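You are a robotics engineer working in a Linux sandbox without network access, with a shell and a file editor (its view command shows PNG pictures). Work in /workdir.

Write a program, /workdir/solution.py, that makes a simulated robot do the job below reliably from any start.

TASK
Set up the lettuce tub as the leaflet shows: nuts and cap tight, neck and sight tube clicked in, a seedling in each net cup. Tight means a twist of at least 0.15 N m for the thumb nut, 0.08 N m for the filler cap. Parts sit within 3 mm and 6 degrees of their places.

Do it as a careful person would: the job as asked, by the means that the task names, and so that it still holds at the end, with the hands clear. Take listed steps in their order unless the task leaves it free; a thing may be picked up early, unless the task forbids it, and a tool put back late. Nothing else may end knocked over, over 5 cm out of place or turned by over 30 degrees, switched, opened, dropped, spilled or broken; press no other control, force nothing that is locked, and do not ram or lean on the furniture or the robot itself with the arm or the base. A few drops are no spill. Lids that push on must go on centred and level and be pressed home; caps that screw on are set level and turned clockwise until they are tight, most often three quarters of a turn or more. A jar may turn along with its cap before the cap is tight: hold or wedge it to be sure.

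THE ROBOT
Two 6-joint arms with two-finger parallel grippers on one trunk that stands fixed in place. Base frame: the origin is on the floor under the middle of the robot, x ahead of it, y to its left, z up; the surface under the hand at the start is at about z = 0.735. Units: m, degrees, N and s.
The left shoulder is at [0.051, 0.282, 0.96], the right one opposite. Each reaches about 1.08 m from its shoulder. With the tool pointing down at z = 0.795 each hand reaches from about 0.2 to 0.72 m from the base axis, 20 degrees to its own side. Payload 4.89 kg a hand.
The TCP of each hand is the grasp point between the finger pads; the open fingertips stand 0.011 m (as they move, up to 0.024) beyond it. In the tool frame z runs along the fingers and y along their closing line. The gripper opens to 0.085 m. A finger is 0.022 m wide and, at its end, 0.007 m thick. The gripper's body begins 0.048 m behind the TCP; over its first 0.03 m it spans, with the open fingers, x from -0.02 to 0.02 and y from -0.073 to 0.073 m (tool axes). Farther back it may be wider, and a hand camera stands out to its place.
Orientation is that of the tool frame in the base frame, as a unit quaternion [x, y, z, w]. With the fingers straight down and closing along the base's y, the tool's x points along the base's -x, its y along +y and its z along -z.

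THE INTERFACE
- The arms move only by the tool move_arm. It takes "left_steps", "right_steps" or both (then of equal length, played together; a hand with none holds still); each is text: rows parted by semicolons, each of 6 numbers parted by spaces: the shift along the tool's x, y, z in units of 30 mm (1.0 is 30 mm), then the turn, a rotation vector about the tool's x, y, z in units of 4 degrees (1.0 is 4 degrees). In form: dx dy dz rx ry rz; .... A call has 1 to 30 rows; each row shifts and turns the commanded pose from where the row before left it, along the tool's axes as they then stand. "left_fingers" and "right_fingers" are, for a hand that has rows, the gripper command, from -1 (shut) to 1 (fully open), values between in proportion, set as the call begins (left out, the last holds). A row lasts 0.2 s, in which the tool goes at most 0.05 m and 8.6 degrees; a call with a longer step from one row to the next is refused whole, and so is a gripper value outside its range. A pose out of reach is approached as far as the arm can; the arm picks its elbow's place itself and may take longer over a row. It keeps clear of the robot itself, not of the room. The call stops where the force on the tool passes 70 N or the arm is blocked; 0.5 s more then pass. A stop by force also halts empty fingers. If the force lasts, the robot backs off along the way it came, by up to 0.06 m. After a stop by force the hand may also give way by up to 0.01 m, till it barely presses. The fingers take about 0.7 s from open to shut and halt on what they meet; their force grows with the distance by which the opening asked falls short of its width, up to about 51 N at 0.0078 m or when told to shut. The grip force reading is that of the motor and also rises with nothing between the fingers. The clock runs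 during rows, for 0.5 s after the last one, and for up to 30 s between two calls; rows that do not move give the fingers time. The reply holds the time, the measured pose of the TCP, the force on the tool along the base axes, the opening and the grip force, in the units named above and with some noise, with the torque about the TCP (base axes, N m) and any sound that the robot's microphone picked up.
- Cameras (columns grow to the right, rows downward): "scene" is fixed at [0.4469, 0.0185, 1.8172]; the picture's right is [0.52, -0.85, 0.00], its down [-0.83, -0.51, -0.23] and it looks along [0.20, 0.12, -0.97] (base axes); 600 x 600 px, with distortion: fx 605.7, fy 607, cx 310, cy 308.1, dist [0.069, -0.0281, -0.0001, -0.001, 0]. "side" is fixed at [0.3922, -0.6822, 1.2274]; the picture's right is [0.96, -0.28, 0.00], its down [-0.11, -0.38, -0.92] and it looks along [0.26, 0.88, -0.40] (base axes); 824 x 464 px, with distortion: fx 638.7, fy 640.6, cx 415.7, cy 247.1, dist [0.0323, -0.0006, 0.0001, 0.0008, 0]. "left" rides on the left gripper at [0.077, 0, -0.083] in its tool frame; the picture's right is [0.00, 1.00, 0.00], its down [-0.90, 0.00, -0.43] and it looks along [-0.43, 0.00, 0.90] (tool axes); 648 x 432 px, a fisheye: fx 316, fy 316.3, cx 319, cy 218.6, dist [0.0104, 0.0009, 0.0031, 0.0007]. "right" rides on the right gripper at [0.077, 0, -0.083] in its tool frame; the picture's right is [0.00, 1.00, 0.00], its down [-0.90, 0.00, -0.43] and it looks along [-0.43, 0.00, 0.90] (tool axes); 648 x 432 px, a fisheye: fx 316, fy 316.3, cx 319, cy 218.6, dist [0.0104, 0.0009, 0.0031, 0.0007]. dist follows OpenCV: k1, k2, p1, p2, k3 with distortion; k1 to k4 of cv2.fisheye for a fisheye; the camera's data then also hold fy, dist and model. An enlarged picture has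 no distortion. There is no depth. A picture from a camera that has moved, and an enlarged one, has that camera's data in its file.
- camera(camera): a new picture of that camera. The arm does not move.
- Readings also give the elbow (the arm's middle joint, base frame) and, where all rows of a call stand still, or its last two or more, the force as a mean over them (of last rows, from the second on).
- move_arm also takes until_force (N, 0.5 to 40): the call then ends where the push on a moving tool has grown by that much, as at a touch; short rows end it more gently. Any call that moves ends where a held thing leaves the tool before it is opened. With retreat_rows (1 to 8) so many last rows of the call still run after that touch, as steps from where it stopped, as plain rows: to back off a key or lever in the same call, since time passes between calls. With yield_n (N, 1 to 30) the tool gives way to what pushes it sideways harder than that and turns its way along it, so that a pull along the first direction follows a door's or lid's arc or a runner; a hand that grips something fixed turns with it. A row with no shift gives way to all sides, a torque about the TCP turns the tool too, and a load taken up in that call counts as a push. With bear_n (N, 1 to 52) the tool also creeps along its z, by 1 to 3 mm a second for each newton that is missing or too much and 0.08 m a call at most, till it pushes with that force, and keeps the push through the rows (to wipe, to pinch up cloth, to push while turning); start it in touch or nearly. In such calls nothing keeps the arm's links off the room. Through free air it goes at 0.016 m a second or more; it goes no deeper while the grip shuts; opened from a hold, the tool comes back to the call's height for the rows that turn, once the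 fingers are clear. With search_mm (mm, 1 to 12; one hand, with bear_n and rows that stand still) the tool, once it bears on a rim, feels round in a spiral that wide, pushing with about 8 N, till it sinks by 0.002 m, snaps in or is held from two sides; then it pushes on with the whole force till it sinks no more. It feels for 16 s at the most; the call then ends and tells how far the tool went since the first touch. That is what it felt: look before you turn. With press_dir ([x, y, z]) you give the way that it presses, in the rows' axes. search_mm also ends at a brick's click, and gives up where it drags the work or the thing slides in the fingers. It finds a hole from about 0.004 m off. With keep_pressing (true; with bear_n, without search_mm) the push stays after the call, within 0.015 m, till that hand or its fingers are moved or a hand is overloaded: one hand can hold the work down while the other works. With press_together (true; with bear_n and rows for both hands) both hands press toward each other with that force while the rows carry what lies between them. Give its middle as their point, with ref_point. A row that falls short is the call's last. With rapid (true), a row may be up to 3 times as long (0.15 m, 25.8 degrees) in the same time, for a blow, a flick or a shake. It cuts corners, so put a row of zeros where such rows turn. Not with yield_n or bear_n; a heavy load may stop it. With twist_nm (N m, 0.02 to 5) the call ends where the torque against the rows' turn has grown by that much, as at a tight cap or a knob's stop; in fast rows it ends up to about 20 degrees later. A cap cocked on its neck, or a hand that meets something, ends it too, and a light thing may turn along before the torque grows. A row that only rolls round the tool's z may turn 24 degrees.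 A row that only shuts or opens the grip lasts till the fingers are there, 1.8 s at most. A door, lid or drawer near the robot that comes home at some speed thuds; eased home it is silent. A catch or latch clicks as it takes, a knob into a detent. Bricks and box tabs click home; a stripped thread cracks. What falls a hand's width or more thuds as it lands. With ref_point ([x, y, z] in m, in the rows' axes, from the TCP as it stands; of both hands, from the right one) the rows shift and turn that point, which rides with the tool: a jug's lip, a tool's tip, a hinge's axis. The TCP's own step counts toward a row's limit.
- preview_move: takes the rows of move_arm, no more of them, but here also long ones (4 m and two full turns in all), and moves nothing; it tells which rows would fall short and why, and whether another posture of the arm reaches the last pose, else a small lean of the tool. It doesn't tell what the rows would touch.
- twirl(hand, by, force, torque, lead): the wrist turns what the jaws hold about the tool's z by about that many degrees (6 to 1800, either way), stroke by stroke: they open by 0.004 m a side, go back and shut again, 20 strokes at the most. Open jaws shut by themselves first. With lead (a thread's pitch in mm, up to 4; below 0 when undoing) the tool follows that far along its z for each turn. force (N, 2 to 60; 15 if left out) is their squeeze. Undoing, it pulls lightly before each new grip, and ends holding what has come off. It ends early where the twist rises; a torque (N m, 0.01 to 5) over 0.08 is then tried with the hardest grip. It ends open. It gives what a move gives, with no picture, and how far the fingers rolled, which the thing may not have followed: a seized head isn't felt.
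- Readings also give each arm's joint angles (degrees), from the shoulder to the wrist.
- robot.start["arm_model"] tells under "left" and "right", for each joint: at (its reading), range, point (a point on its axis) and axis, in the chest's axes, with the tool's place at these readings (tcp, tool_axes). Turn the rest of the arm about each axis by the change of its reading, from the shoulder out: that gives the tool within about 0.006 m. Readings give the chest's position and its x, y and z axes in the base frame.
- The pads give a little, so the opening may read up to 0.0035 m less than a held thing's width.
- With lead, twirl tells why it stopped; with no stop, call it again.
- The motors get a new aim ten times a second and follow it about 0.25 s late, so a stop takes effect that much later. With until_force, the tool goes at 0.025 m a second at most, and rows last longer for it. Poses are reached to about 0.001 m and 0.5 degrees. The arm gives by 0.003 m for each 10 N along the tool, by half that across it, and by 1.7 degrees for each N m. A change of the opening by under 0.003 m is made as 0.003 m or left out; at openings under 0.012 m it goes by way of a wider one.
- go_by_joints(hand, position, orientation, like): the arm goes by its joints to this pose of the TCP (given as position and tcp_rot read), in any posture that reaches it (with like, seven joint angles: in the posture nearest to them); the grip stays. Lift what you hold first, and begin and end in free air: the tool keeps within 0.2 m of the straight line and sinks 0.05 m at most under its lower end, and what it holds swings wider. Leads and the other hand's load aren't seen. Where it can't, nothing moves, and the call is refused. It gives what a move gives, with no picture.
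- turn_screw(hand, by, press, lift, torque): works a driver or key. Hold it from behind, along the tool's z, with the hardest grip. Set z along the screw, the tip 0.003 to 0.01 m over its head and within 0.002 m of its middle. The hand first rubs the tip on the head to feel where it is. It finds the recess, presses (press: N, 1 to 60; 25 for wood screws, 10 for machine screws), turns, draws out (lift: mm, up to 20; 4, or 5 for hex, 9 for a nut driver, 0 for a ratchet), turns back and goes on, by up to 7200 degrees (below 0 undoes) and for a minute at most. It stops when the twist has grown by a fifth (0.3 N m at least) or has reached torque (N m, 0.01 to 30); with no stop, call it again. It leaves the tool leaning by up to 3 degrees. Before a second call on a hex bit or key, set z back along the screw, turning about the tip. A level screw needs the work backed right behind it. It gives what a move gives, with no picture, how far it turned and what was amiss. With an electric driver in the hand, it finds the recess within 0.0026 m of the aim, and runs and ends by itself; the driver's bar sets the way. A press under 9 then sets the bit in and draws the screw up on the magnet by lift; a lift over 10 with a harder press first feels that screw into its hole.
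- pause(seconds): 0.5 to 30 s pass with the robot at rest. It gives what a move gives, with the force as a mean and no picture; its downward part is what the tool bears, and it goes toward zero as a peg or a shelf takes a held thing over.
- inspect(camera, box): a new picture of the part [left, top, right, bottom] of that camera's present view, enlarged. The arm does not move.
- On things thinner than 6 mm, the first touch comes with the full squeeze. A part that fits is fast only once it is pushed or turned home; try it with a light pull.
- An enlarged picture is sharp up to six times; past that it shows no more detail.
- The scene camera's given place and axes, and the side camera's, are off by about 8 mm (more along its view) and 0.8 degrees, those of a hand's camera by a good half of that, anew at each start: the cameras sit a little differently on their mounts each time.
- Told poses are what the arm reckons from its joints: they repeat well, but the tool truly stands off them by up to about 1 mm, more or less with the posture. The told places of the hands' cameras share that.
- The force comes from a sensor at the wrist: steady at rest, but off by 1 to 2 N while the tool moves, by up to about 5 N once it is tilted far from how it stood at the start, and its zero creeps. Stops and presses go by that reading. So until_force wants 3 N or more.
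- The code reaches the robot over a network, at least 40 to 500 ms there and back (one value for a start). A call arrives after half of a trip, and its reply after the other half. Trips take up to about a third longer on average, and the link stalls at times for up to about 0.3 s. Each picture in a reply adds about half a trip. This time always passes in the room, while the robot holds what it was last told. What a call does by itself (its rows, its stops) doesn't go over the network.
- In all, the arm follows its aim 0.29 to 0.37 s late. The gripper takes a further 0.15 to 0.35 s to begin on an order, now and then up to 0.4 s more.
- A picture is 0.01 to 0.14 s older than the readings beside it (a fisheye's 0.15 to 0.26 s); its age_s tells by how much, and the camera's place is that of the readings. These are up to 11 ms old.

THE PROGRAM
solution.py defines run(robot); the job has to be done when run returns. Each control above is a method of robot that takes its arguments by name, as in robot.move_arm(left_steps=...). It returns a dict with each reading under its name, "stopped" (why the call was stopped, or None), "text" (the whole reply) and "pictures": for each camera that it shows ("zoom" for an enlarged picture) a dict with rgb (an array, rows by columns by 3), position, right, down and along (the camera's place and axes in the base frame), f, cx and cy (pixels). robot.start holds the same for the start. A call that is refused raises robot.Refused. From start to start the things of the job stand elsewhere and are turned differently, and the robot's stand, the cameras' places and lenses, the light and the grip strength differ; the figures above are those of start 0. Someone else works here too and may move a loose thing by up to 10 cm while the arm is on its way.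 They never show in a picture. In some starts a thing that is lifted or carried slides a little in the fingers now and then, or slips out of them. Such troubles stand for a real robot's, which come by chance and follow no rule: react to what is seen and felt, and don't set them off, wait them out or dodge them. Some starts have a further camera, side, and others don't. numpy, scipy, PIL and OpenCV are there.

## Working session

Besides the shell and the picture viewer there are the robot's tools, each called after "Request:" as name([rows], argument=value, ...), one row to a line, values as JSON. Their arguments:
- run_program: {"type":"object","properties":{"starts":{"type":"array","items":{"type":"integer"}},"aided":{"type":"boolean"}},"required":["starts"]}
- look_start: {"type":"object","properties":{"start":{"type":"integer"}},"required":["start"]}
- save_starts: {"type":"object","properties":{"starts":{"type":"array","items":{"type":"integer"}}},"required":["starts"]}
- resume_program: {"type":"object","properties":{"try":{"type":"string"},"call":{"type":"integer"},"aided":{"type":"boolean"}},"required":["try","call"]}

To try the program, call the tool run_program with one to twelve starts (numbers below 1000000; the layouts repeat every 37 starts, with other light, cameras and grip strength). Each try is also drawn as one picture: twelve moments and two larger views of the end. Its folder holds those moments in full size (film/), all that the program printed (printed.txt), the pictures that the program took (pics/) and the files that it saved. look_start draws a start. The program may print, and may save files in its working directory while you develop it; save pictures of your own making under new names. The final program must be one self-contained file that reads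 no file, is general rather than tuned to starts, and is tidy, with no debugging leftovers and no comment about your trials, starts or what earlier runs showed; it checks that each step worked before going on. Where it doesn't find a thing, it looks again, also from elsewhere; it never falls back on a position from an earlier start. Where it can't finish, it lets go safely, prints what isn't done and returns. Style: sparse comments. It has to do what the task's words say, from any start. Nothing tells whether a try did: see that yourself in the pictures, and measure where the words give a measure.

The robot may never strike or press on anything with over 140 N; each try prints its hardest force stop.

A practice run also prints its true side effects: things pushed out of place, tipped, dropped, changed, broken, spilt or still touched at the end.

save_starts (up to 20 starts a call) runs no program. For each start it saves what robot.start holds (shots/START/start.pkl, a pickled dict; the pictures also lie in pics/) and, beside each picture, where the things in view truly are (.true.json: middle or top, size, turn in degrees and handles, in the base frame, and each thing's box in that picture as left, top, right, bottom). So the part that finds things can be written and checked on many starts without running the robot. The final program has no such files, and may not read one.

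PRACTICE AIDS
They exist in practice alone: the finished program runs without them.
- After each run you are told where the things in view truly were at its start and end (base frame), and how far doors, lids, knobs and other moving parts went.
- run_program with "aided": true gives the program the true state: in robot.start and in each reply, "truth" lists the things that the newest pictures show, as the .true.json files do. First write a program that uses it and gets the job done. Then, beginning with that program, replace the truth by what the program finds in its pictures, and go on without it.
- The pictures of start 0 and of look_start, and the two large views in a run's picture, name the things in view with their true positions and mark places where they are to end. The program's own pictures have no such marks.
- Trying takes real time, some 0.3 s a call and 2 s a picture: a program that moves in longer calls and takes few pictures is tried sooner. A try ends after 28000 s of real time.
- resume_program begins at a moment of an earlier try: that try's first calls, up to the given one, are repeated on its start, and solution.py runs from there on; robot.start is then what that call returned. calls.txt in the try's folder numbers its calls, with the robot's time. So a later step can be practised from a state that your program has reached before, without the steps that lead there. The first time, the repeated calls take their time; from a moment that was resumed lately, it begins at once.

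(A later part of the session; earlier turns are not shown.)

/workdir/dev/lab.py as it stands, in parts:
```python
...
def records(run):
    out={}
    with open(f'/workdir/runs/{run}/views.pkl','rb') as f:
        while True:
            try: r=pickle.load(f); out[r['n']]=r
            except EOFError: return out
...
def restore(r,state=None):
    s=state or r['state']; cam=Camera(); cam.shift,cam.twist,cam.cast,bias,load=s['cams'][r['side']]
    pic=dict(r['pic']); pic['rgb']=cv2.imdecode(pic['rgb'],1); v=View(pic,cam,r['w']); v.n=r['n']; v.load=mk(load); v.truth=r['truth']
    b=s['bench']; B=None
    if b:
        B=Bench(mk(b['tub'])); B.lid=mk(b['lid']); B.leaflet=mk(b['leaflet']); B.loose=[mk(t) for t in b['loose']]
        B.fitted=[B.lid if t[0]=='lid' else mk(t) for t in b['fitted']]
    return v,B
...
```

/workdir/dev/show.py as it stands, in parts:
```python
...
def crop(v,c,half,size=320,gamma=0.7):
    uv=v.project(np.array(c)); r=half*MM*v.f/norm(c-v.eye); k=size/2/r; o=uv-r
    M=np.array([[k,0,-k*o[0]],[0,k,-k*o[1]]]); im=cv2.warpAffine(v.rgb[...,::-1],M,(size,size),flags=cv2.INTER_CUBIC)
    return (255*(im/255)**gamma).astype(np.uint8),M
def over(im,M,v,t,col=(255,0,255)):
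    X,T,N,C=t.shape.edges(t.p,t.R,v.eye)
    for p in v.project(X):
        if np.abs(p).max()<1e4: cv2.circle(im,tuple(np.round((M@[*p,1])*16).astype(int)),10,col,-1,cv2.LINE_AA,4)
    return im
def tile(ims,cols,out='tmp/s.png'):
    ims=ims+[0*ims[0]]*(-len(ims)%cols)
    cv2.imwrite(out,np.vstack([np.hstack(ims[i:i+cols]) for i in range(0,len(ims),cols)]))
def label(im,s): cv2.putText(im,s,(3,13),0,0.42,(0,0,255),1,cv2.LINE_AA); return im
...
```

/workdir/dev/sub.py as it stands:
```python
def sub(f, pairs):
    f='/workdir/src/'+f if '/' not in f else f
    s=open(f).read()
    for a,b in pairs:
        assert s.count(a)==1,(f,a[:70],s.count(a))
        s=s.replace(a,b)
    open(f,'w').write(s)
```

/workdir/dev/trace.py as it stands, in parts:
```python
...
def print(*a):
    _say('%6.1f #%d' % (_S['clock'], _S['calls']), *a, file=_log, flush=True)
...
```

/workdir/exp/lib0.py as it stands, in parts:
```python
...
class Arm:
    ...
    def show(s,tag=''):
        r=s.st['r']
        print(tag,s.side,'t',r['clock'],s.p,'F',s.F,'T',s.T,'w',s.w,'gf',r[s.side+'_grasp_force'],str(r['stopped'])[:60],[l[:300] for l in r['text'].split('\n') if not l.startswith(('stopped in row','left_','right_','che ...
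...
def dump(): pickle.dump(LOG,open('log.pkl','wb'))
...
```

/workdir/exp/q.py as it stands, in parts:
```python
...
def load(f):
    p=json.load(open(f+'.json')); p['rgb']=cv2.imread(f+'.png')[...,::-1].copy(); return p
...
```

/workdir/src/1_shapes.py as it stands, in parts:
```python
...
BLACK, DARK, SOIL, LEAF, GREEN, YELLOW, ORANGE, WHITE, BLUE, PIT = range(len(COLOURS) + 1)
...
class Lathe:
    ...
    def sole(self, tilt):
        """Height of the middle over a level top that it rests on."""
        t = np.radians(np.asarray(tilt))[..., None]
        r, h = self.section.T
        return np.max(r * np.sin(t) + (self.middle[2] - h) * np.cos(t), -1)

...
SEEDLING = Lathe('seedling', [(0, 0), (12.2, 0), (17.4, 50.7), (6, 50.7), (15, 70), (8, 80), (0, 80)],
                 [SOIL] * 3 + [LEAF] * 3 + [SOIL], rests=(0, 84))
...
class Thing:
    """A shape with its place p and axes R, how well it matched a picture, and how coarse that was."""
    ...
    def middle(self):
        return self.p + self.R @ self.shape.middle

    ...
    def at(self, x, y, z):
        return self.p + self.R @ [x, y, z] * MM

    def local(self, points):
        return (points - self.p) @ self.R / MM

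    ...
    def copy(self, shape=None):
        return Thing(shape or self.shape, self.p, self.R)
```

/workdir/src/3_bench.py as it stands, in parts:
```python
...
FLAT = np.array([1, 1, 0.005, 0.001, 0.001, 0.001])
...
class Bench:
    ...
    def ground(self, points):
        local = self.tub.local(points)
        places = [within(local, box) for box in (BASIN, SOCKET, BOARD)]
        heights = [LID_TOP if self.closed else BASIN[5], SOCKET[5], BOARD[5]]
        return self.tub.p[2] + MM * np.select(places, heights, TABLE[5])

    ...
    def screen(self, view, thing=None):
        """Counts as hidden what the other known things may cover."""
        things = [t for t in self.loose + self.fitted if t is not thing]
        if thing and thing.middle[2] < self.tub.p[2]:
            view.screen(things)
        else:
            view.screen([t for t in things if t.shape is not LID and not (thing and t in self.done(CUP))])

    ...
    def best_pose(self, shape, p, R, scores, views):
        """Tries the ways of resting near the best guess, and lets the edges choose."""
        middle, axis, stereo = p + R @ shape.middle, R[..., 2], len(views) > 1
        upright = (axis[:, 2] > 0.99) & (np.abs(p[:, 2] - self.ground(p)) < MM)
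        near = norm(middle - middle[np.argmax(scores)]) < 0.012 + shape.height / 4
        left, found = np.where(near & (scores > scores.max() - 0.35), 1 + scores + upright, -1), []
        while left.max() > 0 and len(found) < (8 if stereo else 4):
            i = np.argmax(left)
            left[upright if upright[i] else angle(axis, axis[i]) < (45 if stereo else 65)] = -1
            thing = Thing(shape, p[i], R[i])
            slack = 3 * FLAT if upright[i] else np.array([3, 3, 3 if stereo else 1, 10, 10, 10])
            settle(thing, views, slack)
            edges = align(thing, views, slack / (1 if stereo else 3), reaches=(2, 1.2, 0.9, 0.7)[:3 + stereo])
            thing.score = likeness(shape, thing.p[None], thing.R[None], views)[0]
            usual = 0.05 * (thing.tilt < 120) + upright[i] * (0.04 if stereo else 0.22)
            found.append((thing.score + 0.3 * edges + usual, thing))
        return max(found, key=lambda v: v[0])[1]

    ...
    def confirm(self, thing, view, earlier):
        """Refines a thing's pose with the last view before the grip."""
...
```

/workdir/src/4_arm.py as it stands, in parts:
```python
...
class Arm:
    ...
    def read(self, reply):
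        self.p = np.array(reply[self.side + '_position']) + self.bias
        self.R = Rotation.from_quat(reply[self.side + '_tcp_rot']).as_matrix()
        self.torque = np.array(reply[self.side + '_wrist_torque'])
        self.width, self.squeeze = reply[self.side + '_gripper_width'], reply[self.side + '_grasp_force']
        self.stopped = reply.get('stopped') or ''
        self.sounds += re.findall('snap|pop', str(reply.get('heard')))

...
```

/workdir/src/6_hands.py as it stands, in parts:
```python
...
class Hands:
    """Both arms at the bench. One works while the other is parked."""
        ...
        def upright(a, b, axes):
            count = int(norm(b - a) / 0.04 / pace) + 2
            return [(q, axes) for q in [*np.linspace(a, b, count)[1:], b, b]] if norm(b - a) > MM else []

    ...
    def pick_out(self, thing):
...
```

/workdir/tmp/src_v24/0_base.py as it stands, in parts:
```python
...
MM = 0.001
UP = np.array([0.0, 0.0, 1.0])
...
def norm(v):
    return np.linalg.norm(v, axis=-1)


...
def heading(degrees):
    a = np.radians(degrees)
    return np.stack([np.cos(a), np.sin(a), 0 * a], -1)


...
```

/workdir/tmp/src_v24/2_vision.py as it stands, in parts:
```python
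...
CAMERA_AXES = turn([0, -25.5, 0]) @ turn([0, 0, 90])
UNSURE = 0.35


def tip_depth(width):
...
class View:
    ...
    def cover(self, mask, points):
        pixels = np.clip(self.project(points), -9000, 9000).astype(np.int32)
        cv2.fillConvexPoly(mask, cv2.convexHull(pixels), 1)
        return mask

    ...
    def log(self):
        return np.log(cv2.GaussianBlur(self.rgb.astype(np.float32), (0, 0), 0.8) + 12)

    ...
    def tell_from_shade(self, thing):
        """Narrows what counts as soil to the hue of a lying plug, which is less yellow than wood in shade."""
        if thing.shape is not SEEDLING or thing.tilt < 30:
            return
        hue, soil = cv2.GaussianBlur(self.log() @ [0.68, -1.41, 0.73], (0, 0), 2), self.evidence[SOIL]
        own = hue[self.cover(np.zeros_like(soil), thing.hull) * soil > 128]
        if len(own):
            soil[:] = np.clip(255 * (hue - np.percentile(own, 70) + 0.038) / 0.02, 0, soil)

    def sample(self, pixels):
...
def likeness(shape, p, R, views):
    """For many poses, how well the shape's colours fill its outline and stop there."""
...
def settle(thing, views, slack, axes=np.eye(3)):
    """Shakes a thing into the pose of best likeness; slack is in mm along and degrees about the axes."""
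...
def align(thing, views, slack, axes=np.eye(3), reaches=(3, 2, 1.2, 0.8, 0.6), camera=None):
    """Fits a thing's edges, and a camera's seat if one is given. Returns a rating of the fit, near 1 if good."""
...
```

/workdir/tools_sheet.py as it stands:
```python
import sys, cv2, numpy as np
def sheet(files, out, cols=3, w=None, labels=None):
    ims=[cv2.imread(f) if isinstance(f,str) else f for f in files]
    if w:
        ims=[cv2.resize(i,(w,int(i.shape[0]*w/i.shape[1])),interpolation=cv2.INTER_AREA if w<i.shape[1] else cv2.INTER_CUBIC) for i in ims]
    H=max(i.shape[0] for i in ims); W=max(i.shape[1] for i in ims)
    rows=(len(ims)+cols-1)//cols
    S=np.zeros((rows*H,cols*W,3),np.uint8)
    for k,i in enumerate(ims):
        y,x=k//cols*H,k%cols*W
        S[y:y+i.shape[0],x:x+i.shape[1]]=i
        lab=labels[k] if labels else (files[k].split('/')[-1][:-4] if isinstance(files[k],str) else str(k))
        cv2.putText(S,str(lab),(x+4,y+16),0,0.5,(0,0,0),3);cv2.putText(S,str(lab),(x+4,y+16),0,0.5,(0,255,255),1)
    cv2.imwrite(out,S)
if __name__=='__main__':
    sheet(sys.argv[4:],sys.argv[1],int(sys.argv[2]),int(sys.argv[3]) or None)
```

View /workdir/tmp/s.png

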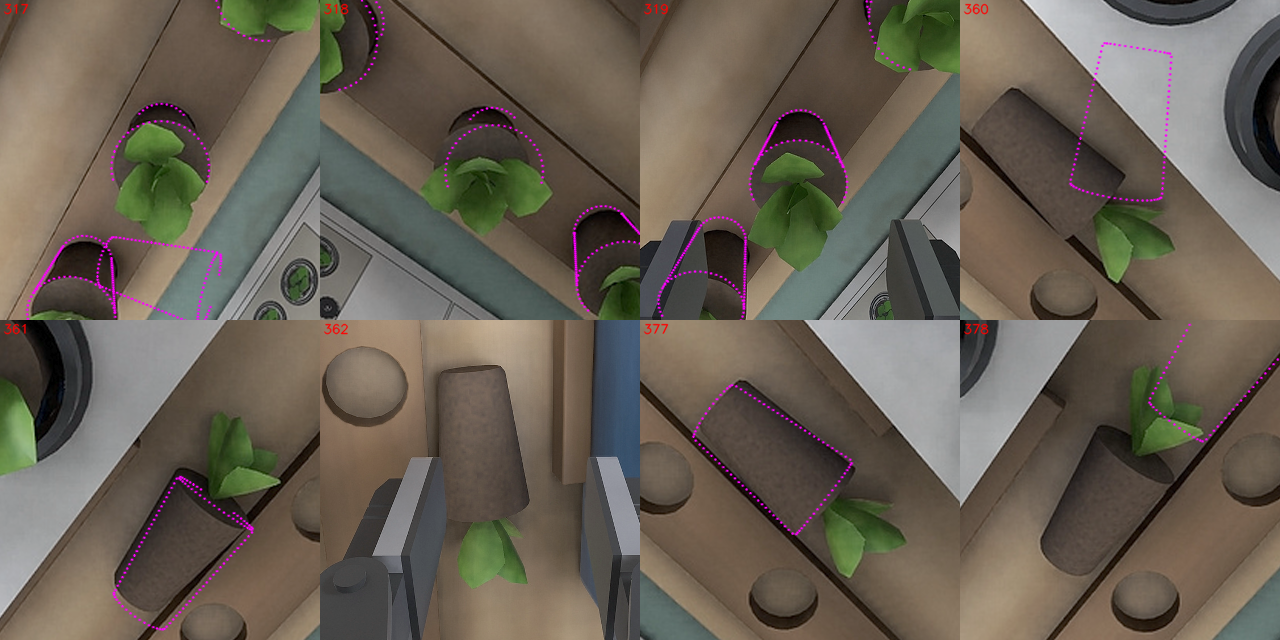

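```bash
cd /workdir && cat dev/show.py dev/lab.py dev/t_one.py
```

```text
# show.py RUN n[:crop_mm] ... : crops round the view's centre, no overlay
exec(open('dev/lab.py').read())
def crop(v,c,half,size=320,gamma=0.7):
    uv=v.project(np.array(c)); r=half*MM*v.f/norm(c-v.eye); k=size/2/r; o=uv-r
    M=np.array([[k,0,-k*o[0]],[0,k,-k*o[1]]]); im=cv2.warpAffine(v.rgb[...,::-1],M,(size,size),flags=cv2.INTER_CUBIC)
    return (255*(im/255)**gamma).astype(np.uint8),M
def over(im,M,v,t,col=(255,0,255)):
    X,T,N,C=t.shape.edges(t.p,t.R,v.eye)
    for p in v.project(X):
        if np.abs(p).max()<1e4: cv2.circle(im,tuple(np.round((M@[*p,1])*16).astype(int)),10,col,-1,cv2.LINE_AA,4)
    return im
def tile(ims,cols,out='tmp/s.png'):
    ims=ims+[0*ims[0]]*(-len(ims)%cols)
    cv2.imwrite(out,np.vstack([np.hstack(ims[i:i+cols]) for i in range(0,len(ims),cols)]))
def label(im,s): cv2.putText(im,s,(3,13),0,0.42,(0,0,255),1,cv2.LINE_AA); return im
if __name__=='__main__' and len(sys.argv)>1 and sys.argv[0].endswith('show.py'):
    ims=[]; half=30
    for a in sys.argv[1:]:
        if '_start' in a: run=a; R=records(a); continue
        if a.startswith('h'): half=float(a[1:]); continue
        r=R[int(a)]; v,B=restore(r); c=r['centre']
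        if v.load: c=v.load.carried_by(v.tool_p,v.tool_R).middle
        im,M=crop(v,c,half,256); ims.append(label(im,run[9:]+':'+a))
    tile(ims,5)
import sys, glob, pickle, json, time
sys.path.insert(0,'.')
exec(''.join(open(f).read() for f in sorted(glob.glob('/workdir/src/*.py'))))
from tools_sheet import sheet
np.set_printoptions(precision=2,suppress=True,linewidth=170)
def truth(st):
    T=[]
    for c in ('scene','left','right'):
        for t in json.load(open(f'shots/{st}/pics/000_{c}.true.json'))['things']:
            if not any(t['centre']==u['centre'] for u in T): T.append(t)
    return T
def draw(view,things,size=480,crop=None,spots=False):
    im=np.clip(view.rgb[...,::-1],0,255).astype(np.uint8).copy()
    im[view.blind]=im[view.blind]*0.7+np.array([60,0,0])
    k=size/im.shape[0]; o=np.zeros(2)
    if crop is not None:
        uv=view.project(crop.shape.edges(crop.p,crop.R,view.eye)[0]); lo,hi=uv.min(0),uv.max(0); r=(hi-lo).max()*0.7; k=size/2/r; o=(lo+hi)/2-r
    M=np.array([[k,0,-k*o[0]],[0,k,-k*o[1]]]); im=cv2.warpAffine(im,M,(size,size),flags=cv2.INTER_CUBIC if k>1 else cv2.INTER_LINEAR)
    for t in things:
        X,T,N,C=t.shape.edges(t.p,t.R,view.eye)
        for p,n in zip(view.project(X),norm(N)):
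            if np.abs(p).max()<1e4: cv2.circle(im,tuple(np.round((M@[*p,1])*16).astype(int)),12,(255,0,255) if n>0 else (255,255,0),-1,cv2.LINE_AA,4)
        if crop is None:
            p=M@[*view.project(t.middle),1]
            if np.abs(p).max()<1e4: cv2.putText(im,'%s %.2f'%(t.shape.name.split()[-1][:4],t.score),tuple(p.astype(int)),0,0.4,(0,0,255),1,cv2.LINE_AA)
    return im
def draw_match(view,t,reach,size=640,crop=None,gain=1):
    im=draw(view,[],size,crop); k=size/view.rgb.shape[0]; o=np.zeros(2)
    if crop is not None:
        uv=view.project(crop.shape.edges(crop.p,crop.R,view.eye)[0]); lo,hi=uv.min(0),uv.max(0); r=(hi-lo).max()*0.7; k=size/2/r; o=(lo+hi)/2-r
    X,n,w,_=match(t,view,reach); g=dot(n,X-view.eye)
    a=(view.project(X)-o)*k; b=(view.project(X-gain*g[:,None]*n)-o)*k
    for p,q,ww in zip(a,b,w):
        P,Q=[tuple(np.round(z*16).astype(int)) for z in(p,q)]; col=(0,255,255) if ww>.5 else (0,128,255) if ww>.2 else (0,0,255)
        cv2.circle(im,P,12,(255,0,255),-1,cv2.LINE_AA,4)
        if ww>0: cv2.line(im,P,Q,col,1,cv2.LINE_AA,4)
    return im
PAL=np.array([(60,60,60),(0,0,0),(30,70,130),(60,230,120),(0,130,0),(0,255,255),(0,128,255),(255,255,255),(255,60,0)])
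def evmap(v):
    e=v.evidence[:9]/255*~v.blind; e[DARK]*=0.6; k=e.argmax(0); m=e.max(0)[...,None]
    return (PAL[k]*m+np.array([200,150,200])*(1-m)).astype(np.uint8)
def load11(st):
    cal=pickle.load(open('tmp/cal.pkl','rb')); casts=pickle.load(open('tmp/casts.pkl','rb')); cams={}
    for side in ('left','right'):
        cam=cams[side]=Camera(); cam.shift,cam.twist,c,R=cal[st,side]; cam.cast=casts[st,side]
    L=pickle.load(open(f'runs/011_start{st}/log.pkl','rb'))
    return (lambda i: View(L[i]['pic'],cams[L[i]['side']],L[i]['w'])), Thing(TUB,*cal[st,'left'][2:])
SHAPES={s.name:s for s in (TUB,LID,LEAFLET,FLOAT,NUT,TUBE,NECK,CAP,CUP,SEEDLING)}
def records(run):
    out={}
    with open(f'/workdir/runs/{run}/views.pkl','rb') as f:
        while True:
            try: r=pickle.load(f); out[r['n']]=r
            except EOFError: return out
def mk(t):
    if not t: return None
    x=Thing(SHAPES[t[0]],t[1],t[2]); x.score,x.grain=t[3:5]; return x
def restore(r,state=None):
    s=state or r['state']; cam=Camera(); cam.shift,cam.twist,cam.cast,bias,load=s['cams'][r['side']]
    pic=dict(r['pic']); pic['rgb']=cv2.imdecode(pic['rgb'],1); v=View(pic,cam,r['w']); v.n=r['n']; v.load=mk(load); v.truth=r['truth']
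    b=s['bench']; B=None
    if b:
        B=Bench(mk(b['tub'])); B.lid=mk(b['lid']); B.leaflet=mk(b['leaflet']); B.loose=[mk(t) for t in b['loose']]
        B.fitted=[B.lid if t[0]=='lid' else mk(t) for t in b['fitted']]
    return v,B
class Rb: start={s+k:v for s in('left','right') for k,v in {'_position':[0,0,0],'_tcp_rot':[0,1,0,0],'_wrist_torque':[0,0,0],'_gripper_width':0.085,'_grasp_force':0}.items()}
ARMS={s:Arm(Rb,s,[]) for s in('left','right')}
exec(open('dev/show.py').read().split("if __name__")[0])
run,n=sys.argv[1],int(sys.argv[2])
R=records(run); r=R[n]; V=[restore(R[n-1],r['state'])[0]]; v,B=restore(r); V.append(v)
H=Hands.__new__(Hands); H.bench,H.views,H.left,H.right=B,V,ARMS['left'],ARMS['right']; H.arm=H.left
t=H.pick_out(min(B.loose,key=lambda x:norm(x.middle-r['centre'])))
print(B.tub.local(t.middle),B.tub.R.T@t.axis)
ch=grips(t.shape)
for arm in H.arms:
    c=hand_costs(B,arm,ch,t.p,t.R@SPINS,t); print(arm.side,[(ch[i].lean,ch[i].width,j,c[i,j].round(1)) for i,j in np.argwhere(np.isfinite(c))])
for g in ch:
    if g.lean==90 and g.width<0.031:
        for rise in (0,6,25,55):
            p,Rg=g.poses(t.p,t.R); c,rad=H.left.body(p+rise*MM*UP,Rg,g.opening); gaps=B.clearance(c,t)-rad; k=gaps.argmin(); print(g.opening,rise,gaps[k].round(1),rad[k],B.tub.local(c[k]).round())
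print(plan(B,H.arms,t,H.free_spots(t),[CROWN]), plan_push(B,H.arms,t))
im,M=crop(v,t.middle,110,400,1.0); over(im,M,v,t); im2,M=crop(V[0],t.middle,110,400,1.0); over(im2,M,V[0],t); tile([im,im2],2)
```

```bash
cd /workdir && cat > dev/t_conf.py <<'E'
# t_conf.py RUN n..: replays study on views n-2,n-1 (or the last examine) and confirm on view n
exec(open('dev/show.py').read().split("if __name__")[0])
R=records(sys.argv[1]); ims=[]
for n in map(int,sys.argv[2:]):
    r=R[n-1]; V=[restore(R[n-2],r['state'])[0]]; v,B=restore(r); V.append(v)
    H=Hands.__new__(Hands); H.bench,H.views=B,V
    t=H.pick_out(min(B.loose,key=lambda x:norm(x.middle-r['centre'])))
    tr=[np.round(B.tub.local(np.array(u['centre'])),1) for u in (R[n]['truth'] or []) if 'centre' in u and norm(np.array(u['centre'])-t.middle)<0.04]
    print(n,'study',B.tub.local(t.p),'%.0f %.2f'%(t.tilt,t.score),B.tub.local(t.middle),tr)
    for w in V:
        im,M=crop(w,t.middle,60,320,0.8); ims.append(label(over(im,M,w,t),str(w.n)))
    w=restore(R[n])[0]; im,M=crop(w,t.middle,60,320,0.8); over(im,M,w,t)
    try: B.confirm(t,w,V)
    except Trouble as e: print('  FAIL')
    print('   confirm',B.tub.local(t.p),'%.0f %.2f'%(t.tilt,t.score)); ims.append(label(over(im,M,w,t,(0,255,255)),str(n)))
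    e=cv2.warpAffine(w.evidence[SOIL],M,(320,320)); l=cv2.warpAffine(w.evidence[LEAF],M,(320,320)); ims.append(np.dstack([0*e,l,e]))
tile(ims,4)
E
python3 dev/t_conf.py 024_start45 362 381 388
```

```text
362 study [132.45  31.   -50.2 ] 93 0.75 [132.24  70.94 -52.43] [array([130.8,  71.5, -56.9])]
   confirm [133.15  32.11 -57.46] 85 0.51
381 study [130.1   98.06 -58.26] 80 0.69 [128.54 137.46 -51.54] [array([128.6, 137.5, -56.9])]
  FAIL
   confirm [130.19  98.81 -58.32] 74 0.37
388 study [129.7   96.43 -56.67] 84 0.71 [128.34 136.22 -52.76] [array([128.6, 137.5, -56.9])]
  FAIL
   confirm [130.38  98.6  -58.43] 74 0.35
```

View /workdir/tmp/s.png

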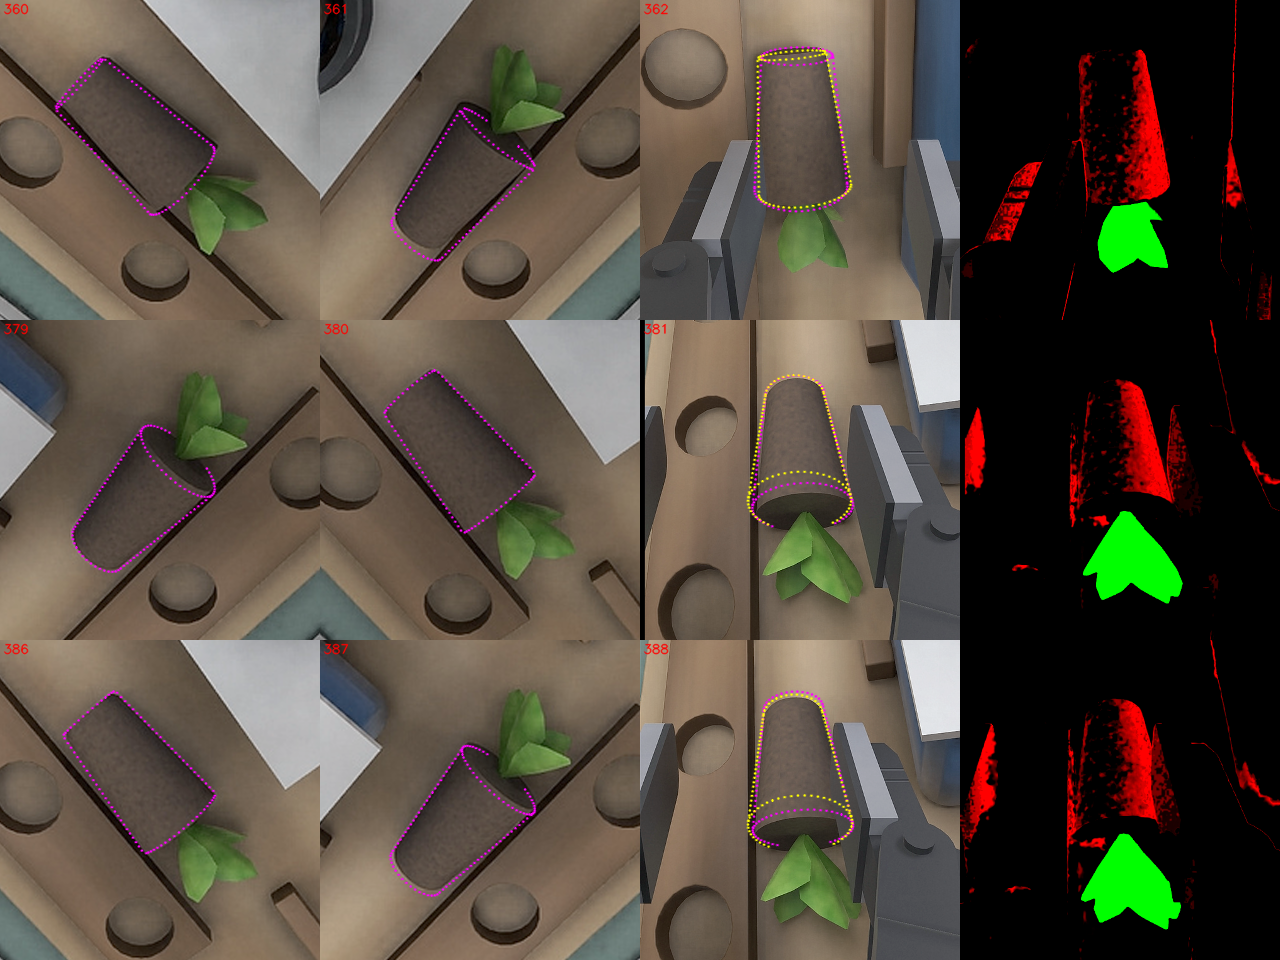

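```bash
cd /workdir && cat dev/t_lie.py dev/t_lie2.py; ls runs | sed 's/_start.*//' | uniq -c | tail -16; grep -l 'examine seedling.*-> seedling@[^]]*\] t[5-9][0-9]\|examine seedling.*-> seedling@[^]]*\] t1[0-9][0-9]' runs/*/log.txt
```

```text
# every examine near a truly lying seedling: overlay of the estimate.  t_lie.py RUN n n ... (n = second view)
exec(open('dev/show.py').read().split("if __name__")[0])
ims=[]
for a in sys.argv[1:]:
    if '_start' in a: run=a; R=records(a); continue
    n=int(a); r=R[n]; V=[restore(R[n-1],r['state'])[0]]; v,B=restore(r); V.append(v)
    H=Hands.__new__(Hands); H.bench,H.views=B,V
    T=[t for t in r['truth'] if 'seedling' in t['name'] and t.get('tilt',0)>20]
    tr=min(T,key=lambda t:norm(np.array(t['centre'])-r['centre'])); c=np.array(tr['centre'])
    t=H.pick_out(min(B.loose,key=lambda x:norm(x.middle-r['centre'])))
    print(run,n,'true',B.tub.local(c).round(),tr['tilt'],'est',t and (B.tub.local(t.middle).round(),round(t.tilt),round(t.score,2)))
    for w in V:
        im,M=crop(w,c,75,300,0.8); ims.append(label(im,run[9:]+':'+a))
        if t: over(im,M,w,t)
    ims.append(cv2.warpAffine(evmap(v),M,(300,300)))
tile(ims,6)
# errors of pick_out on truly lying seedlings
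exec(open('dev/lab.py').read())
import re,os
if not os.path.exists('tmp/lie.pkl'):
    cases=[]
    for run in sorted(x[5:] for x in glob.glob('runs/02[3-9]_*')):
        R=records(run); seen={}
        for l in open(f'runs/{run}/log.txt'):
            m=re.search(r'examine seedling.*\[(\d+), (\d+)\]$',l)
            if not m: continue
            r=R[int(m[2])]; T=[t for t in r['truth'] or [] if 'seedl' in t['name'] and t['tilt']>20]
            if not T: continue
            tr=min(T,key=lambda t:norm(np.array(t['centre'])-r['centre'])); c=np.array(tr['centre'])
            if norm(c-r['centre'])>0.035: continue
            k=tuple((c/0.01).round()); seen[k]=seen.get(k,0)+1
            if seen[k]<=3: cases.append((run,R[int(m[1])],r,tr))
    pickle.dump(cases,open('tmp/lie.pkl','wb'))
E=[]
for run,r1,r,tr in pickle.load(open('tmp/lie.pkl','rb')):
    V=[restore(r1,r['state'])[0]]; v,B=restore(r); V.append(v); c=np.array(tr['centre'])
    H=Hands.__new__(Hands); H.bench,H.views=B,V
    t=H.pick_out(min(B.loose,key=lambda x:norm(x.middle-r['centre']))); d=(t.at(0,0,41)-c)/MM if t else np.full(3,99); E.append(norm(d))
    print('%s:%d (%s) %s'%(run[9:],r['n'],','.join('%.0f'%x for x in B.tub.local(c)),'d%.0f,%.0f t%.0f/%.0f s%.2f'%(norm(d[:2]),d[2],t.tilt,tr['tilt'],t.score) if t else 'None'),end=' | ',flush=True)
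print('\n',len(E),'median %.1f'%np.median(E),'<4: %d  <7: %d'%(np.sum(np.array(E)<4),np.sum(np.array(E)<7)))
     12 017
      1 018
     11 019
      7 020
      5 021
      8 022
      6 023
      6 024
      1 025
      1 026
      1 027
      1 028
      1 029
      1 030
      1 031
      1 032
runs/020_start1/log.txt
runs/023_start38/log.txt
runs/023_start40/log.txt
runs/023_start42/log.txt
runs/023_start49/log.txt
runs/023_start51/log.txt
runs/023_start53/log.txt
runs/024_start43/log.txt
runs/024_start45/log.txt
runs/024_start47/log.txt
```

```bash
cd /workdir && cat > dev/t_lie3.py <<'E'
# errors of pick_out (+ confirm where there was one) on truly lying seedlings
exec(open('dev/lab.py').read())
import re,os
if not os.path.exists('tmp/lie3.pkl'):
    cases=[]
    for run in sorted(x[5:] for x in glob.glob('runs/02[034]_*')):
        R=records(run); seen={}; L=open(f'runs/{run}/log.txt').read().split('\n')
        for i,l in enumerate(L):
            m=re.search(r'examine seedling.*\[(\d+), (\d+)\]$',l)
            if not m: continue
            r=R[int(m[2])]; T=[t for t in r['truth'] or [] if 'seedl' in t['name'] and t.get('tilt',0)>20]
            if not T: continue
            tr=min(T,key=lambda t:norm(np.array(t['centre'])-r['centre'])); c=np.array(tr['centre'])
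            if norm(c-r['centre'])>0.065: continue
            nx=[x for x in L[i+1:i+20] if ' examine ' in x or ' confirm ' in x]
            r3=R.get(int(m[2])+1) if nx and 'confirm seedl' in nx[0] else None
            if r3 and norm(r3['centre']-c)>0.03: r3=None
            k=tuple((c/0.01).round()); seen[k]=seen.get(k,0)+1
            if seen[k]<=3: cases.append((run,R[int(m[1])],r,r3,tr))
    pickle.dump(cases,open('tmp/lie3.pkl','wb'))
E=[];F=[]
for run,r1,r,r3,tr in pickle.load(open('tmp/lie3.pkl','rb')):
    V=[restore(r1,r['state'])[0]]; v,B=restore(r); V.append(v); c=np.array(tr['centre'])
    H=Hands.__new__(Hands); H.bench,H.views=B,V
    t=H.pick_out(min(B.loose,key=lambda x:norm(x.middle-r['centre']))); d=(t.at(0,0,41)-c)/MM if t else np.full(3,99); E.append(norm(d))
    s='%s:%d (%s) %s'%(run[2]+run[9:],r['n'],','.join('%.0f'%x for x in B.tub.local(c)),'d%.0f,%.0f t%.0f/%.0f s%.2f'%(norm(d[:2]),d[2],t.tilt,tr['tilt'],t.score) if t else 'None')
    if t and r3:
        try: B.confirm(t,restore(r3)[0],V); ok=''
        except Trouble: ok='FAIL'
        d=(t.at(0,0,41)-c)/MM; F.append(norm(d)+99*bool(ok)); s+=' > d%.0f,%.0f t%.0f s%.2f %s'%(norm(d[:2]),d[2],t.tilt,t.score,ok)
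    if len(sys.argv)<2: print(s,end=' | ',flush=True)
E=np.array(E);F=np.array(F)
print('\n',len(E),'median %.1f'%np.median(E),'<4: %d  <7: %d'%(np.sum(E<4),np.sum(E<7)),'confirm',len(F),'<4: %d <7: %d fail %d'%(np.sum(F<4),np.sum(F<7),np.sum(F>99)))
E
time python3 dev/t_lie3.py
```

```text
01:178 (183,216,-54) d1,0 t85/84 s0.62 > d1,1 t88 s0.52  | 01:181 (-206,-62,-63) d1,1 t86/84 s0.67 > d1,1 t86 s0.56  | 338:161 (224,81,-66) d2,9 t76/84 s0.73 | 338:167 (-248,121,-66) d2,3 t85/84 s0.62 > d2,4 t84 s0.74  | 338:175 (224,81,-66) d1,4 t85/84 s0.77 | 338:202 (224,81,-66) d1,4 t85/84 s0.76 | 340:387 (134,-138,-52) d53,23 t0/80 s0.80 | 340:396 (205,-22,-49) d1,4 t114/117 s0.85 > d1,6 t118 s0.43 FAIL | 340:414 (-16,51,24) d1,-0 t82/81 s0.84 > d1,0 t81 s0.78  | 340:423 (139,-112,-54) d1,0 t84/84 s0.80 | 340:425 (135,-146,-52) d2,0 t81/80 s0.68 | 340:427 (139,-112,-54) d1,3 t99/84 s0.75 | 340:433 (113,-1,-28) None | 340:436 (135,-146,-52) d1,1 t80/80 s0.75 | 340:438 (139,-112,-54) d1,2 t98/84 s0.72 | 340:440 (135,-146,-52) d2,0 t81/80 s0.65 | 340:446 (113,-1,-28) None | 340:449 (205,-22,-49) d1,4 t115/116 s0.78 > d1,5 t117 s0.41 FAIL | 340:467 (205,-22,-49) d5,-1 t102/116 s0.71 > d1,5 t116 s0.41 FAIL | 340:491 (113,-1,-28) None | 340:536 (-205,-62,-64) d1,5 t78/84 s0.76 > d1,3 t81 s0.60  | 340:551 (132,-50,-56) d1,2 t85/84 s0.75 | 340:578 (132,-50,-56) d2,2 t85/84 s0.77 | 340:613 (115,-9,-49) d45,-2 t90/98 s0.69 | 340:616 (115,-9,-49) d48,-4 t88/98 s0.71 | 340:618 (115,-9,-49) None | 340:625 (140,-146,-52) d2,0 t80/80 s0.77 > d1,1 t81 s0.54  | 340:640 (140,-146,-52) None | 340:661 (140,-146,-52) d1,1 t80/80 s0.74 > d1,1 t80 s0.52  | 342:163 (121,-69,-54) d2,1 t83/84 s0.76 | 342:169 (120,-68,-54) None | 342:172 (134,-11,-47) d0,-2 t104/103 s0.83 | 342:178 (116,-68,-54) d6,-0 t85/84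 s0.69 | 342:184 (134,-11,-47) d1,-2 t105/103 s0.83 | 342:196 (134,-11,-47) d3,-2 t104/103 s0.60 > d1,-2 t103 s0.17  | 342:205 (114,-67,-54) d1,4 t79/84 s0.58 | 342:227 (114,-67,-54) d59,5 t100/84 s0.81 | 342:230 (114,-67,-54) d1,-0 t85/84 s0.67 | 342:262 (-204,-58,-64) d1,1 t85/84 s0.73 > d1,1 t85 s0.58  | 349:171 (219,23,-59) d2,-3 t87/82 s0.86 | 349:177 (-34,56,30) d1,1 t70/71 s0.70 | 349:183 (219,23,-59) d2,-2 t88/82 s0.85 | 349:189 (-34,56,30) d1,-4 t82/71 s0.66 | 349:213 (-34,56,30) d1,1 t70/71 s0.69 | 349:240 (219,23,-59) d1,-1 t87/82 s0.89 | 351:154 (132,-46,-58) d1,4 t85/84 s0.81 | 351:160 (196,171,-46) d2,0 t90/91 s0.65 > d2,-0 t94 s0.63  | 351:171 (196,171,-46) d2,-3 t100/92 s0.75 | 351:174 (132,-46,-58) d2,6 t81/84 s0.81 | 351:180 (196,171,-46) d2,-3 t96/92 s0.67 > d2,-3 t96 s0.48 FAIL | 351:246 (196,167,-46) d7,-0 t72/91 s0.63 > d5,-7 t83 s0.67 FAIL | 351:251 (196,166,-46) d2,-4 t101/93 s0.72 > d1,-2 t96 s0.42 FAIL | 351:262 (197,157,-47) d1,-1 t94/92 s0.67 | 351:268 (132,-46,-58) d1,4 t85/84 s0.71 | 351:422 (197,157,-47) d1,-2 t93/92 s0.71 > d1,-1 t93 s0.76  | 351:497 (197,157,-47) d1,0 t92/91 s0.65 > d1,-1 t93 s0.57  | 351:511 (198,148,-49) d1,0 t104/106 s0.74 > d0,3 t110 s0.65  | 353:174 (-180,-24,-64) d1,1 t85/84 s0.72 > d1,1 t84 s0.51  | 353:181 (-180,-24,-64) d1,1 t85/84 s0.64 > d1,1 t85 s0.49 FAIL | 353:206 (-180,-24,-64) d1,1 t85/84 s0.63 > d1,1 t85 s0.52  | 443:295 (139,-56,-45) d2,-4 t76/69 s0.68 > d2,0 t70 s0.48  | 443:302 (237,218,-62) d1,2 t86/92 s0.74 | 443:308 (237,218,-62) d2,-0 t91/92 s0.65 | 443:310 (232,237,-62) d2,2 t99/98 s0.64 > d2,2 t99 s0.37 FAIL | 443:317 (232,237,-62) d2,0 t94/98 s0.70 > d2,2 t99 s0.59  | 443:324 (139,-58,-45) d3,-1 t71/69 s0.67 > d2,0 t69 s0.56  | 443:331 (139,-58,-45) d4,-0 t70/69 s0.62 > d2,0 t69 s0.46  | 443:340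 (232,237,-62) d2,3 t101/98 s0.74 > d3,2 t100 s0.53  | 443:344 (-205,-60,-64) d1,1 t85/84 s0.78 > d1,1 t85 s0.64  | 443:351 (-188,-390,-65) d1,3 t92/84 s0.72 > d1,2 t84 s0.56  | 443:355 (-216,-70,-64) d1,2 t93/84 s0.75 > d1,1 t85 s0.73  | 443:386 (140,-41,-45) d1,-0 t70/69 s0.63 > d1,0 t70 s0.58  | 445:361 (131,72,-57) d2,4 t94/84 s0.76 > d1,3 t85 s0.51  | 445:371 (-10,65,24) d1,1 t99/100 s0.89 > d2,1 t99 s0.80  | 445:378 (129,73,-57) d1,4 t92/84 s0.70 | 445:380 (129,138,-57) d1,3 t85/84 s0.73 > d1,9 t75 s0.37 FAIL | 445:387 (129,138,-57) d1,5 t81/84 s0.70 > d1,11 t72 s0.31 FAIL | 445:394 (129,138,-57) d1,5 t81/84 s0.70 > d1,9 t75 s0.37 FAIL | 445:468 (-220,-66,-64) d3,2 t89/85 s0.71 > d1,2 t84 s0.57  | 445:475 (-220,-66,-64) d3,5 t91/85 s0.73 > d3,1 t86 s0.58  | 445:482 (-220,-64,-64) d2,2 t92/85 s0.74 | 445:484 (-187,-65,-64) d4,1 t84/85 s0.74 > d3,3 t82 s0.52  | 445:499 (-10,65,24) d3,1 t100/99 s0.89 > d2,1 t100 s0.79  | 445:523 (-10,65,24) d3,1 t100/99 s0.90 > d2,2 t100 s0.88  | 447:132 (197,-40,-47) d3,-2 t76/54 s0.63 > d1,9 t57 s0.77 FAIL | 447:158 (197,-40,-47) d71,18 t0/54 s0.68 | 447:163 (197,-40,-47) d1,3 t68/54 s0.67 > d1,10 t54 s0.83 FAIL | 447:199 (-195,-129,-66) d1,3 t86/84 s0.75 > d1,3 t86 s0.49 FAIL | 447:203 (-217,60,-66) d1,5 t85/84 s0.73 > d0,3 t84 s0.47 FAIL | 447:210 (-217,60,-66) d0,3 t85/84 s0.64 > d0,3 t84 s0.47 FAIL | 447:217 (-217,60,-66) d2,4 t94/84 s0.63 > d0,3 t84 s0.51  | 447:221 (-151,-64,-65) d2,3 t90/84 s0.67 > d2,3 t90 s0.45 FAIL | 447:228 (-151,-62,-66) d2,4 t90/84 s0.79 > d2,3 t84 s0.56  | 447:235 (-152,-60,-66) d3,4 t92/84 s0.83 > d2,3 t84 s0.54  | 447:243 (-146,-56,-66) d2,3 t85/84 s0.72 > d2,3 t84 s0.57  | 
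 95 median 3.1 <4: 61  <7: 83 confirm 52 <4: 34 <7: 35 fail 17
real	0m58.056s
user	0m55.359s
sys	0m1.041s
```

```bash
cd /workdir && cat > dev/t_soil.py <<'E'
exec(open('dev/show.py').read().split("if __name__")[0])
want=[('024_start45',380),('024_start47',199),('024_start47',203),('023_start40',396),('024_start43',310),('023_start53',181)]
ims=[]
for run,r1,r,r3,tr in pickle.load(open('tmp/lie3.pkl','rb')):
    if (run,r['n']) not in want: continue
    V=[restore(r1,r['state'])[0]]; v,B=restore(r); V.append(v); c=np.array(tr['centre'])
    H=Hands.__new__(Hands); H.bench,H.views=B,V
    t=H.pick_out(min(B.loose,key=lambda x:norm(x.middle-r['centre']))); w=restore(r3)[0]; B.screen(w,t)
    im,M=crop(w,c,60,200,0.8); col=[label(im,run[9:]+':%d'%w.n)]
    s0=likeness(t.shape,t.p[None],t.R[None],[w])[0]; e0=w.evidence[SOIL].copy(); w.tell_from_shade(t); s1=likeness(t.shape,t.p[None],t.R[None],[w])[0]
    col.append(label(cv2.warpAffine(np.dstack([e0,w.evidence[LEAF],w.evidence[SOIL]]),M,(200,200)),'%.2f %.2f'%(s0,s1)))
    L=cv2.GaussianBlur(w.log()-w.camera.cast.astype(np.float32),(0,0),2); red,blue=L[...,0]-L[...,1],L[...,2]-L[...,1]; cs,sn,_=heading(-43.)
    for x,lo,hi in ((cs*red+sn*blue,0.05,0.35),(cs*blue-sn*red,-0.06,0.06)):
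        col.append(cv2.warpAffine(cv2.applyColorMap((np.clip((x-lo)/(hi-lo),0,1)*255).astype(np.uint8),cv2.COLORMAP_JET),M,(200,200)))
    ims.append(np.vstack(col))
tile(ims,6)
E
python3 dev/t_soil.py
```

```text
(no output)
```

View /workdir/tmp/s.png

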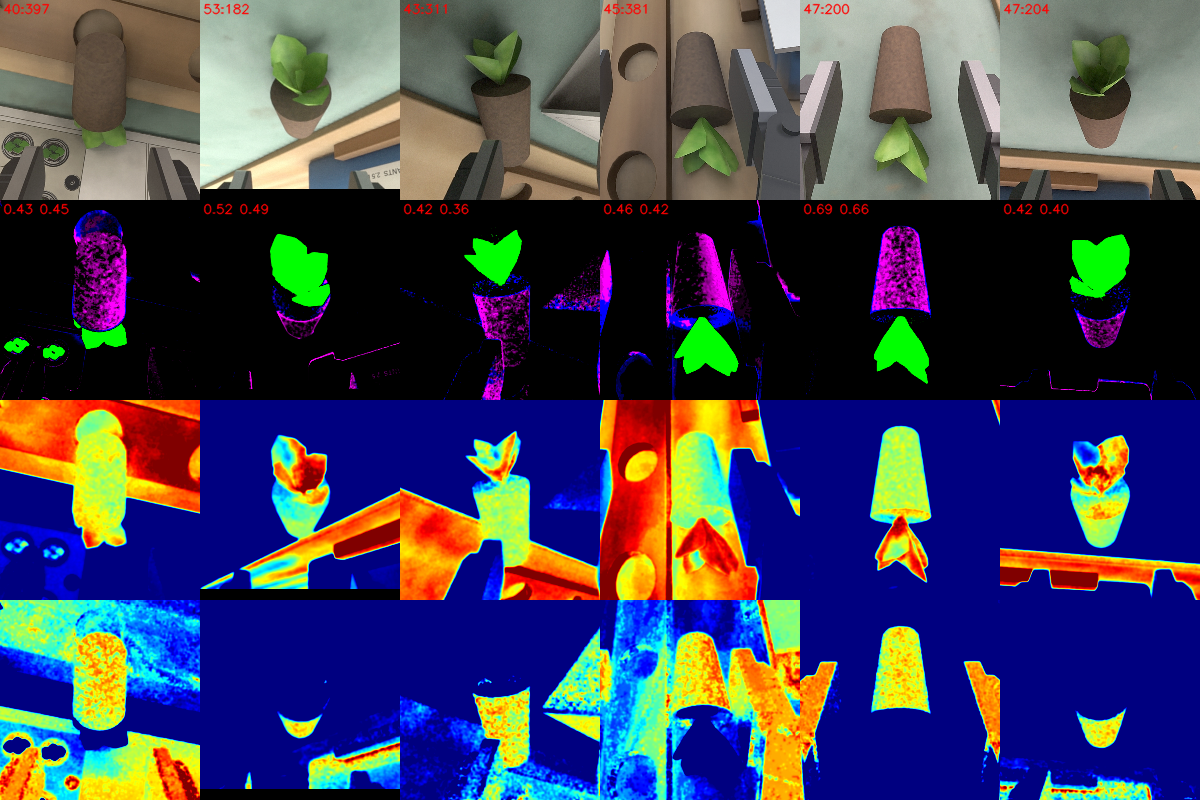

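```bash
cd /workdir && cp -r src tmp/src_v25 && python3 - <<'E'
exec(open('dev/sub.py').read())
sub('2_vision.py',[('''        """Narrows what counts as soil to the hue of a lying plug, which is less yellow than wood in shade."""''',
'''        """Takes what counts as soil from a lying plug, which is greyer and less yellow than wood in shade."""'''),
('''        hue, soil = cv2.GaussianBlur(self.log() @ [0.68, -1.41, 0.73], (0, 0), 2), self.evidence[SOIL]
        own = hue[self.cover(np.zeros_like(soil), thing.hull) * soil > 128]
        if len(own):
            soil[:] = np.clip(255 * (hue - np.percentile(own, 70) + 0.038) / 0.02, 0, soil)
''','''        tints, soil = cv2.GaussianBlur(self.log() @ SOIL_TINTS, (0, 0), 2), self.evidence[SOIL]
        own = tints[self.cover(np.zeros_like(soil), thing.hull) * soil > 128]
        if len(own) > 200:
            own = own[own[:, 0] > np.percentile(own[:, 0], 40)]
            hue, strength = np.moveaxis(tints - np.median(own, 0), -1, 0)
            soil[:] = 255 * np.clip(np.minimum(hue + 0.038, 0.06 - np.abs(strength)) / 0.02, 0, 1)
'''),
('''UNSURE = 0.35
''','''UNSURE = 0.35
SOIL_TINTS = np.array([[0.68, -1.41, 0.73], [0.73, -0.05, -0.68]]).T
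''')])
E
python3 dev/t_lie3.py q
```

```text
 95 median 3.3 <4: 58  <7: 79 confirm 51 <4: 41 <7: 48 fail 1
```

```bash
cd /workdir && python3 - <<'E'
exec(open('dev/sub.py').read())
sub('3_bench.py',[('''            thing = Thing(shape, p[i], R[i])
            slack = 3 * FLAT if upright[i] else np.array([3, 3, 3 if stereo else 1, 10, 10, 10])
            settle(thing, views, slack)
            edges = align(thing, views, slack / (1 if stereo else 3), reaches=(2, 1.2, 0.9, 0.7)[:3 + stereo])
            thing.score = likeness(shape, thing.p[None], thing.R[None], views)[0]
            usual = 0.05 * (thing.tilt < 120) + upright[i] * (0.04 if stereo else 0.22)
            found.append((thing.score + 0.3 * edges + usual, thing))
''','''            slacks = [3 * FLAT] if upright[i] else [np.array([3, 3, 3 if stereo else 1, 10, 10, 10])]
            if stereo and shape is SEEDLING and not upright[i] and len(found) < 3:
                slacks.append(np.array([3, 3, 0.01, 0.01, 0.01, 10]))
            for slack in slacks:
                thing = Thing(shape, p[i], R[i])
                if slack[2] < 1:
                    thing.p = thing.p + (self.ground(thing.middle) + shape.sole(thing.tilt) - thing.middle[2]) * UP
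                settle(thing, views, slack)
                edges = align(thing, views, slack / (1 if stereo else 3), reaches=(2, 1.2, 0.9, 0.7)[:3 + stereo])
                thing.score = likeness(shape, thing.p[None], thing.R[None], views)[0]
                usual = 0.05 * (thing.tilt < 120) + (slack[2] < 1) * (0.04 if stereo else 0.22)
                found.append((thing.score + 0.3 * edges + usual, thing))
''')])
E
python3 dev/t_lie3.py | tr '|' '\n' | grep -e None -e FAIL -e 'd[0-9]*,-*[5-9]' -e 'd[0-9]*,-*[0-9][0-9]' -e ' d[5-9]' -e ' d[0-9][0-9]' -e median
```

```text
 340:387 (134,-138,-52) d53,23 t0/80 s0.78 
 340:396 (205,-22,-49) d2,1 t107/117 s0.86 > d1,6 t118 s0.83  
 340:423 (139,-112,-54) d33,2 t81/84 s0.74 
 340:433 (113,-1,-28) None 
 340:446 (113,-1,-28) None 
 340:449 (205,-22,-49) d1,2 t108/116 s0.79 > d1,5 t117 s0.87  
 340:467 (205,-22,-49) d1,5 t117/116 s0.80 > d1,5 t116 s0.87  
 340:491 (113,-1,-28) None 
 340:613 (115,-9,-49) d47,-5 t84/98 s0.64 
 340:616 (115,-9,-49) d47,-2 t100/98 s0.66 
 340:618 (115,-9,-49) d46,-5 t84/98 s0.63 
 340:640 (140,-146,-52) None 
 342:169 (120,-68,-54) None 
 342:205 (114,-67,-54) d37,0 t84/84 s0.59 
 342:227 (114,-67,-54) d58,0 t84/84 s0.56 
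 342:230 (114,-67,-54) None 
 351:154 (132,-46,-58) None 
 351:160 (196,171,-46) d3,-5 t84/91 s0.74 > d2,-0 t88 s0.81 FAIL 
 351:171 (196,171,-46) d5,-8 t84/92 s0.78 
 351:174 (132,-46,-58) d2,6 t81/84 s0.77 
 443:324 (139,-58,-45) d3,-9 t84/69 s0.67 > d3,-1 t71 s0.57 FAIL 
 443:386 (140,-41,-45) d2,-6 t79/69 s0.79 > d1,0 t70 s0.54 FAIL 
 445:387 (129,138,-57) d1,4 t89/84 s0.81 > d1,5 t82 s0.65  
 445:468 (-220,-66,-64) d3,5 t78/85 s0.73 > d3,4 t80 s0.70  
 447:132 (197,-40,-47) d1,7 t61/54 s0.72 > d1,11 t54 s0.81  
 447:158 (197,-40,-47) d75,18 t0/54 s0.62 
 447:163 (197,-40,-47) d2,-6 t90/54 s0.56 > d3,-6 t90 s0.56  
 447:217 (-217,60,-66) d1,5 t81/84 s0.71 > d0,3 t84 s0.62  
 95 median 3.1 <4: 64  <7: 77 confirm 52 <4: 38 <7: 48 fail 3
```

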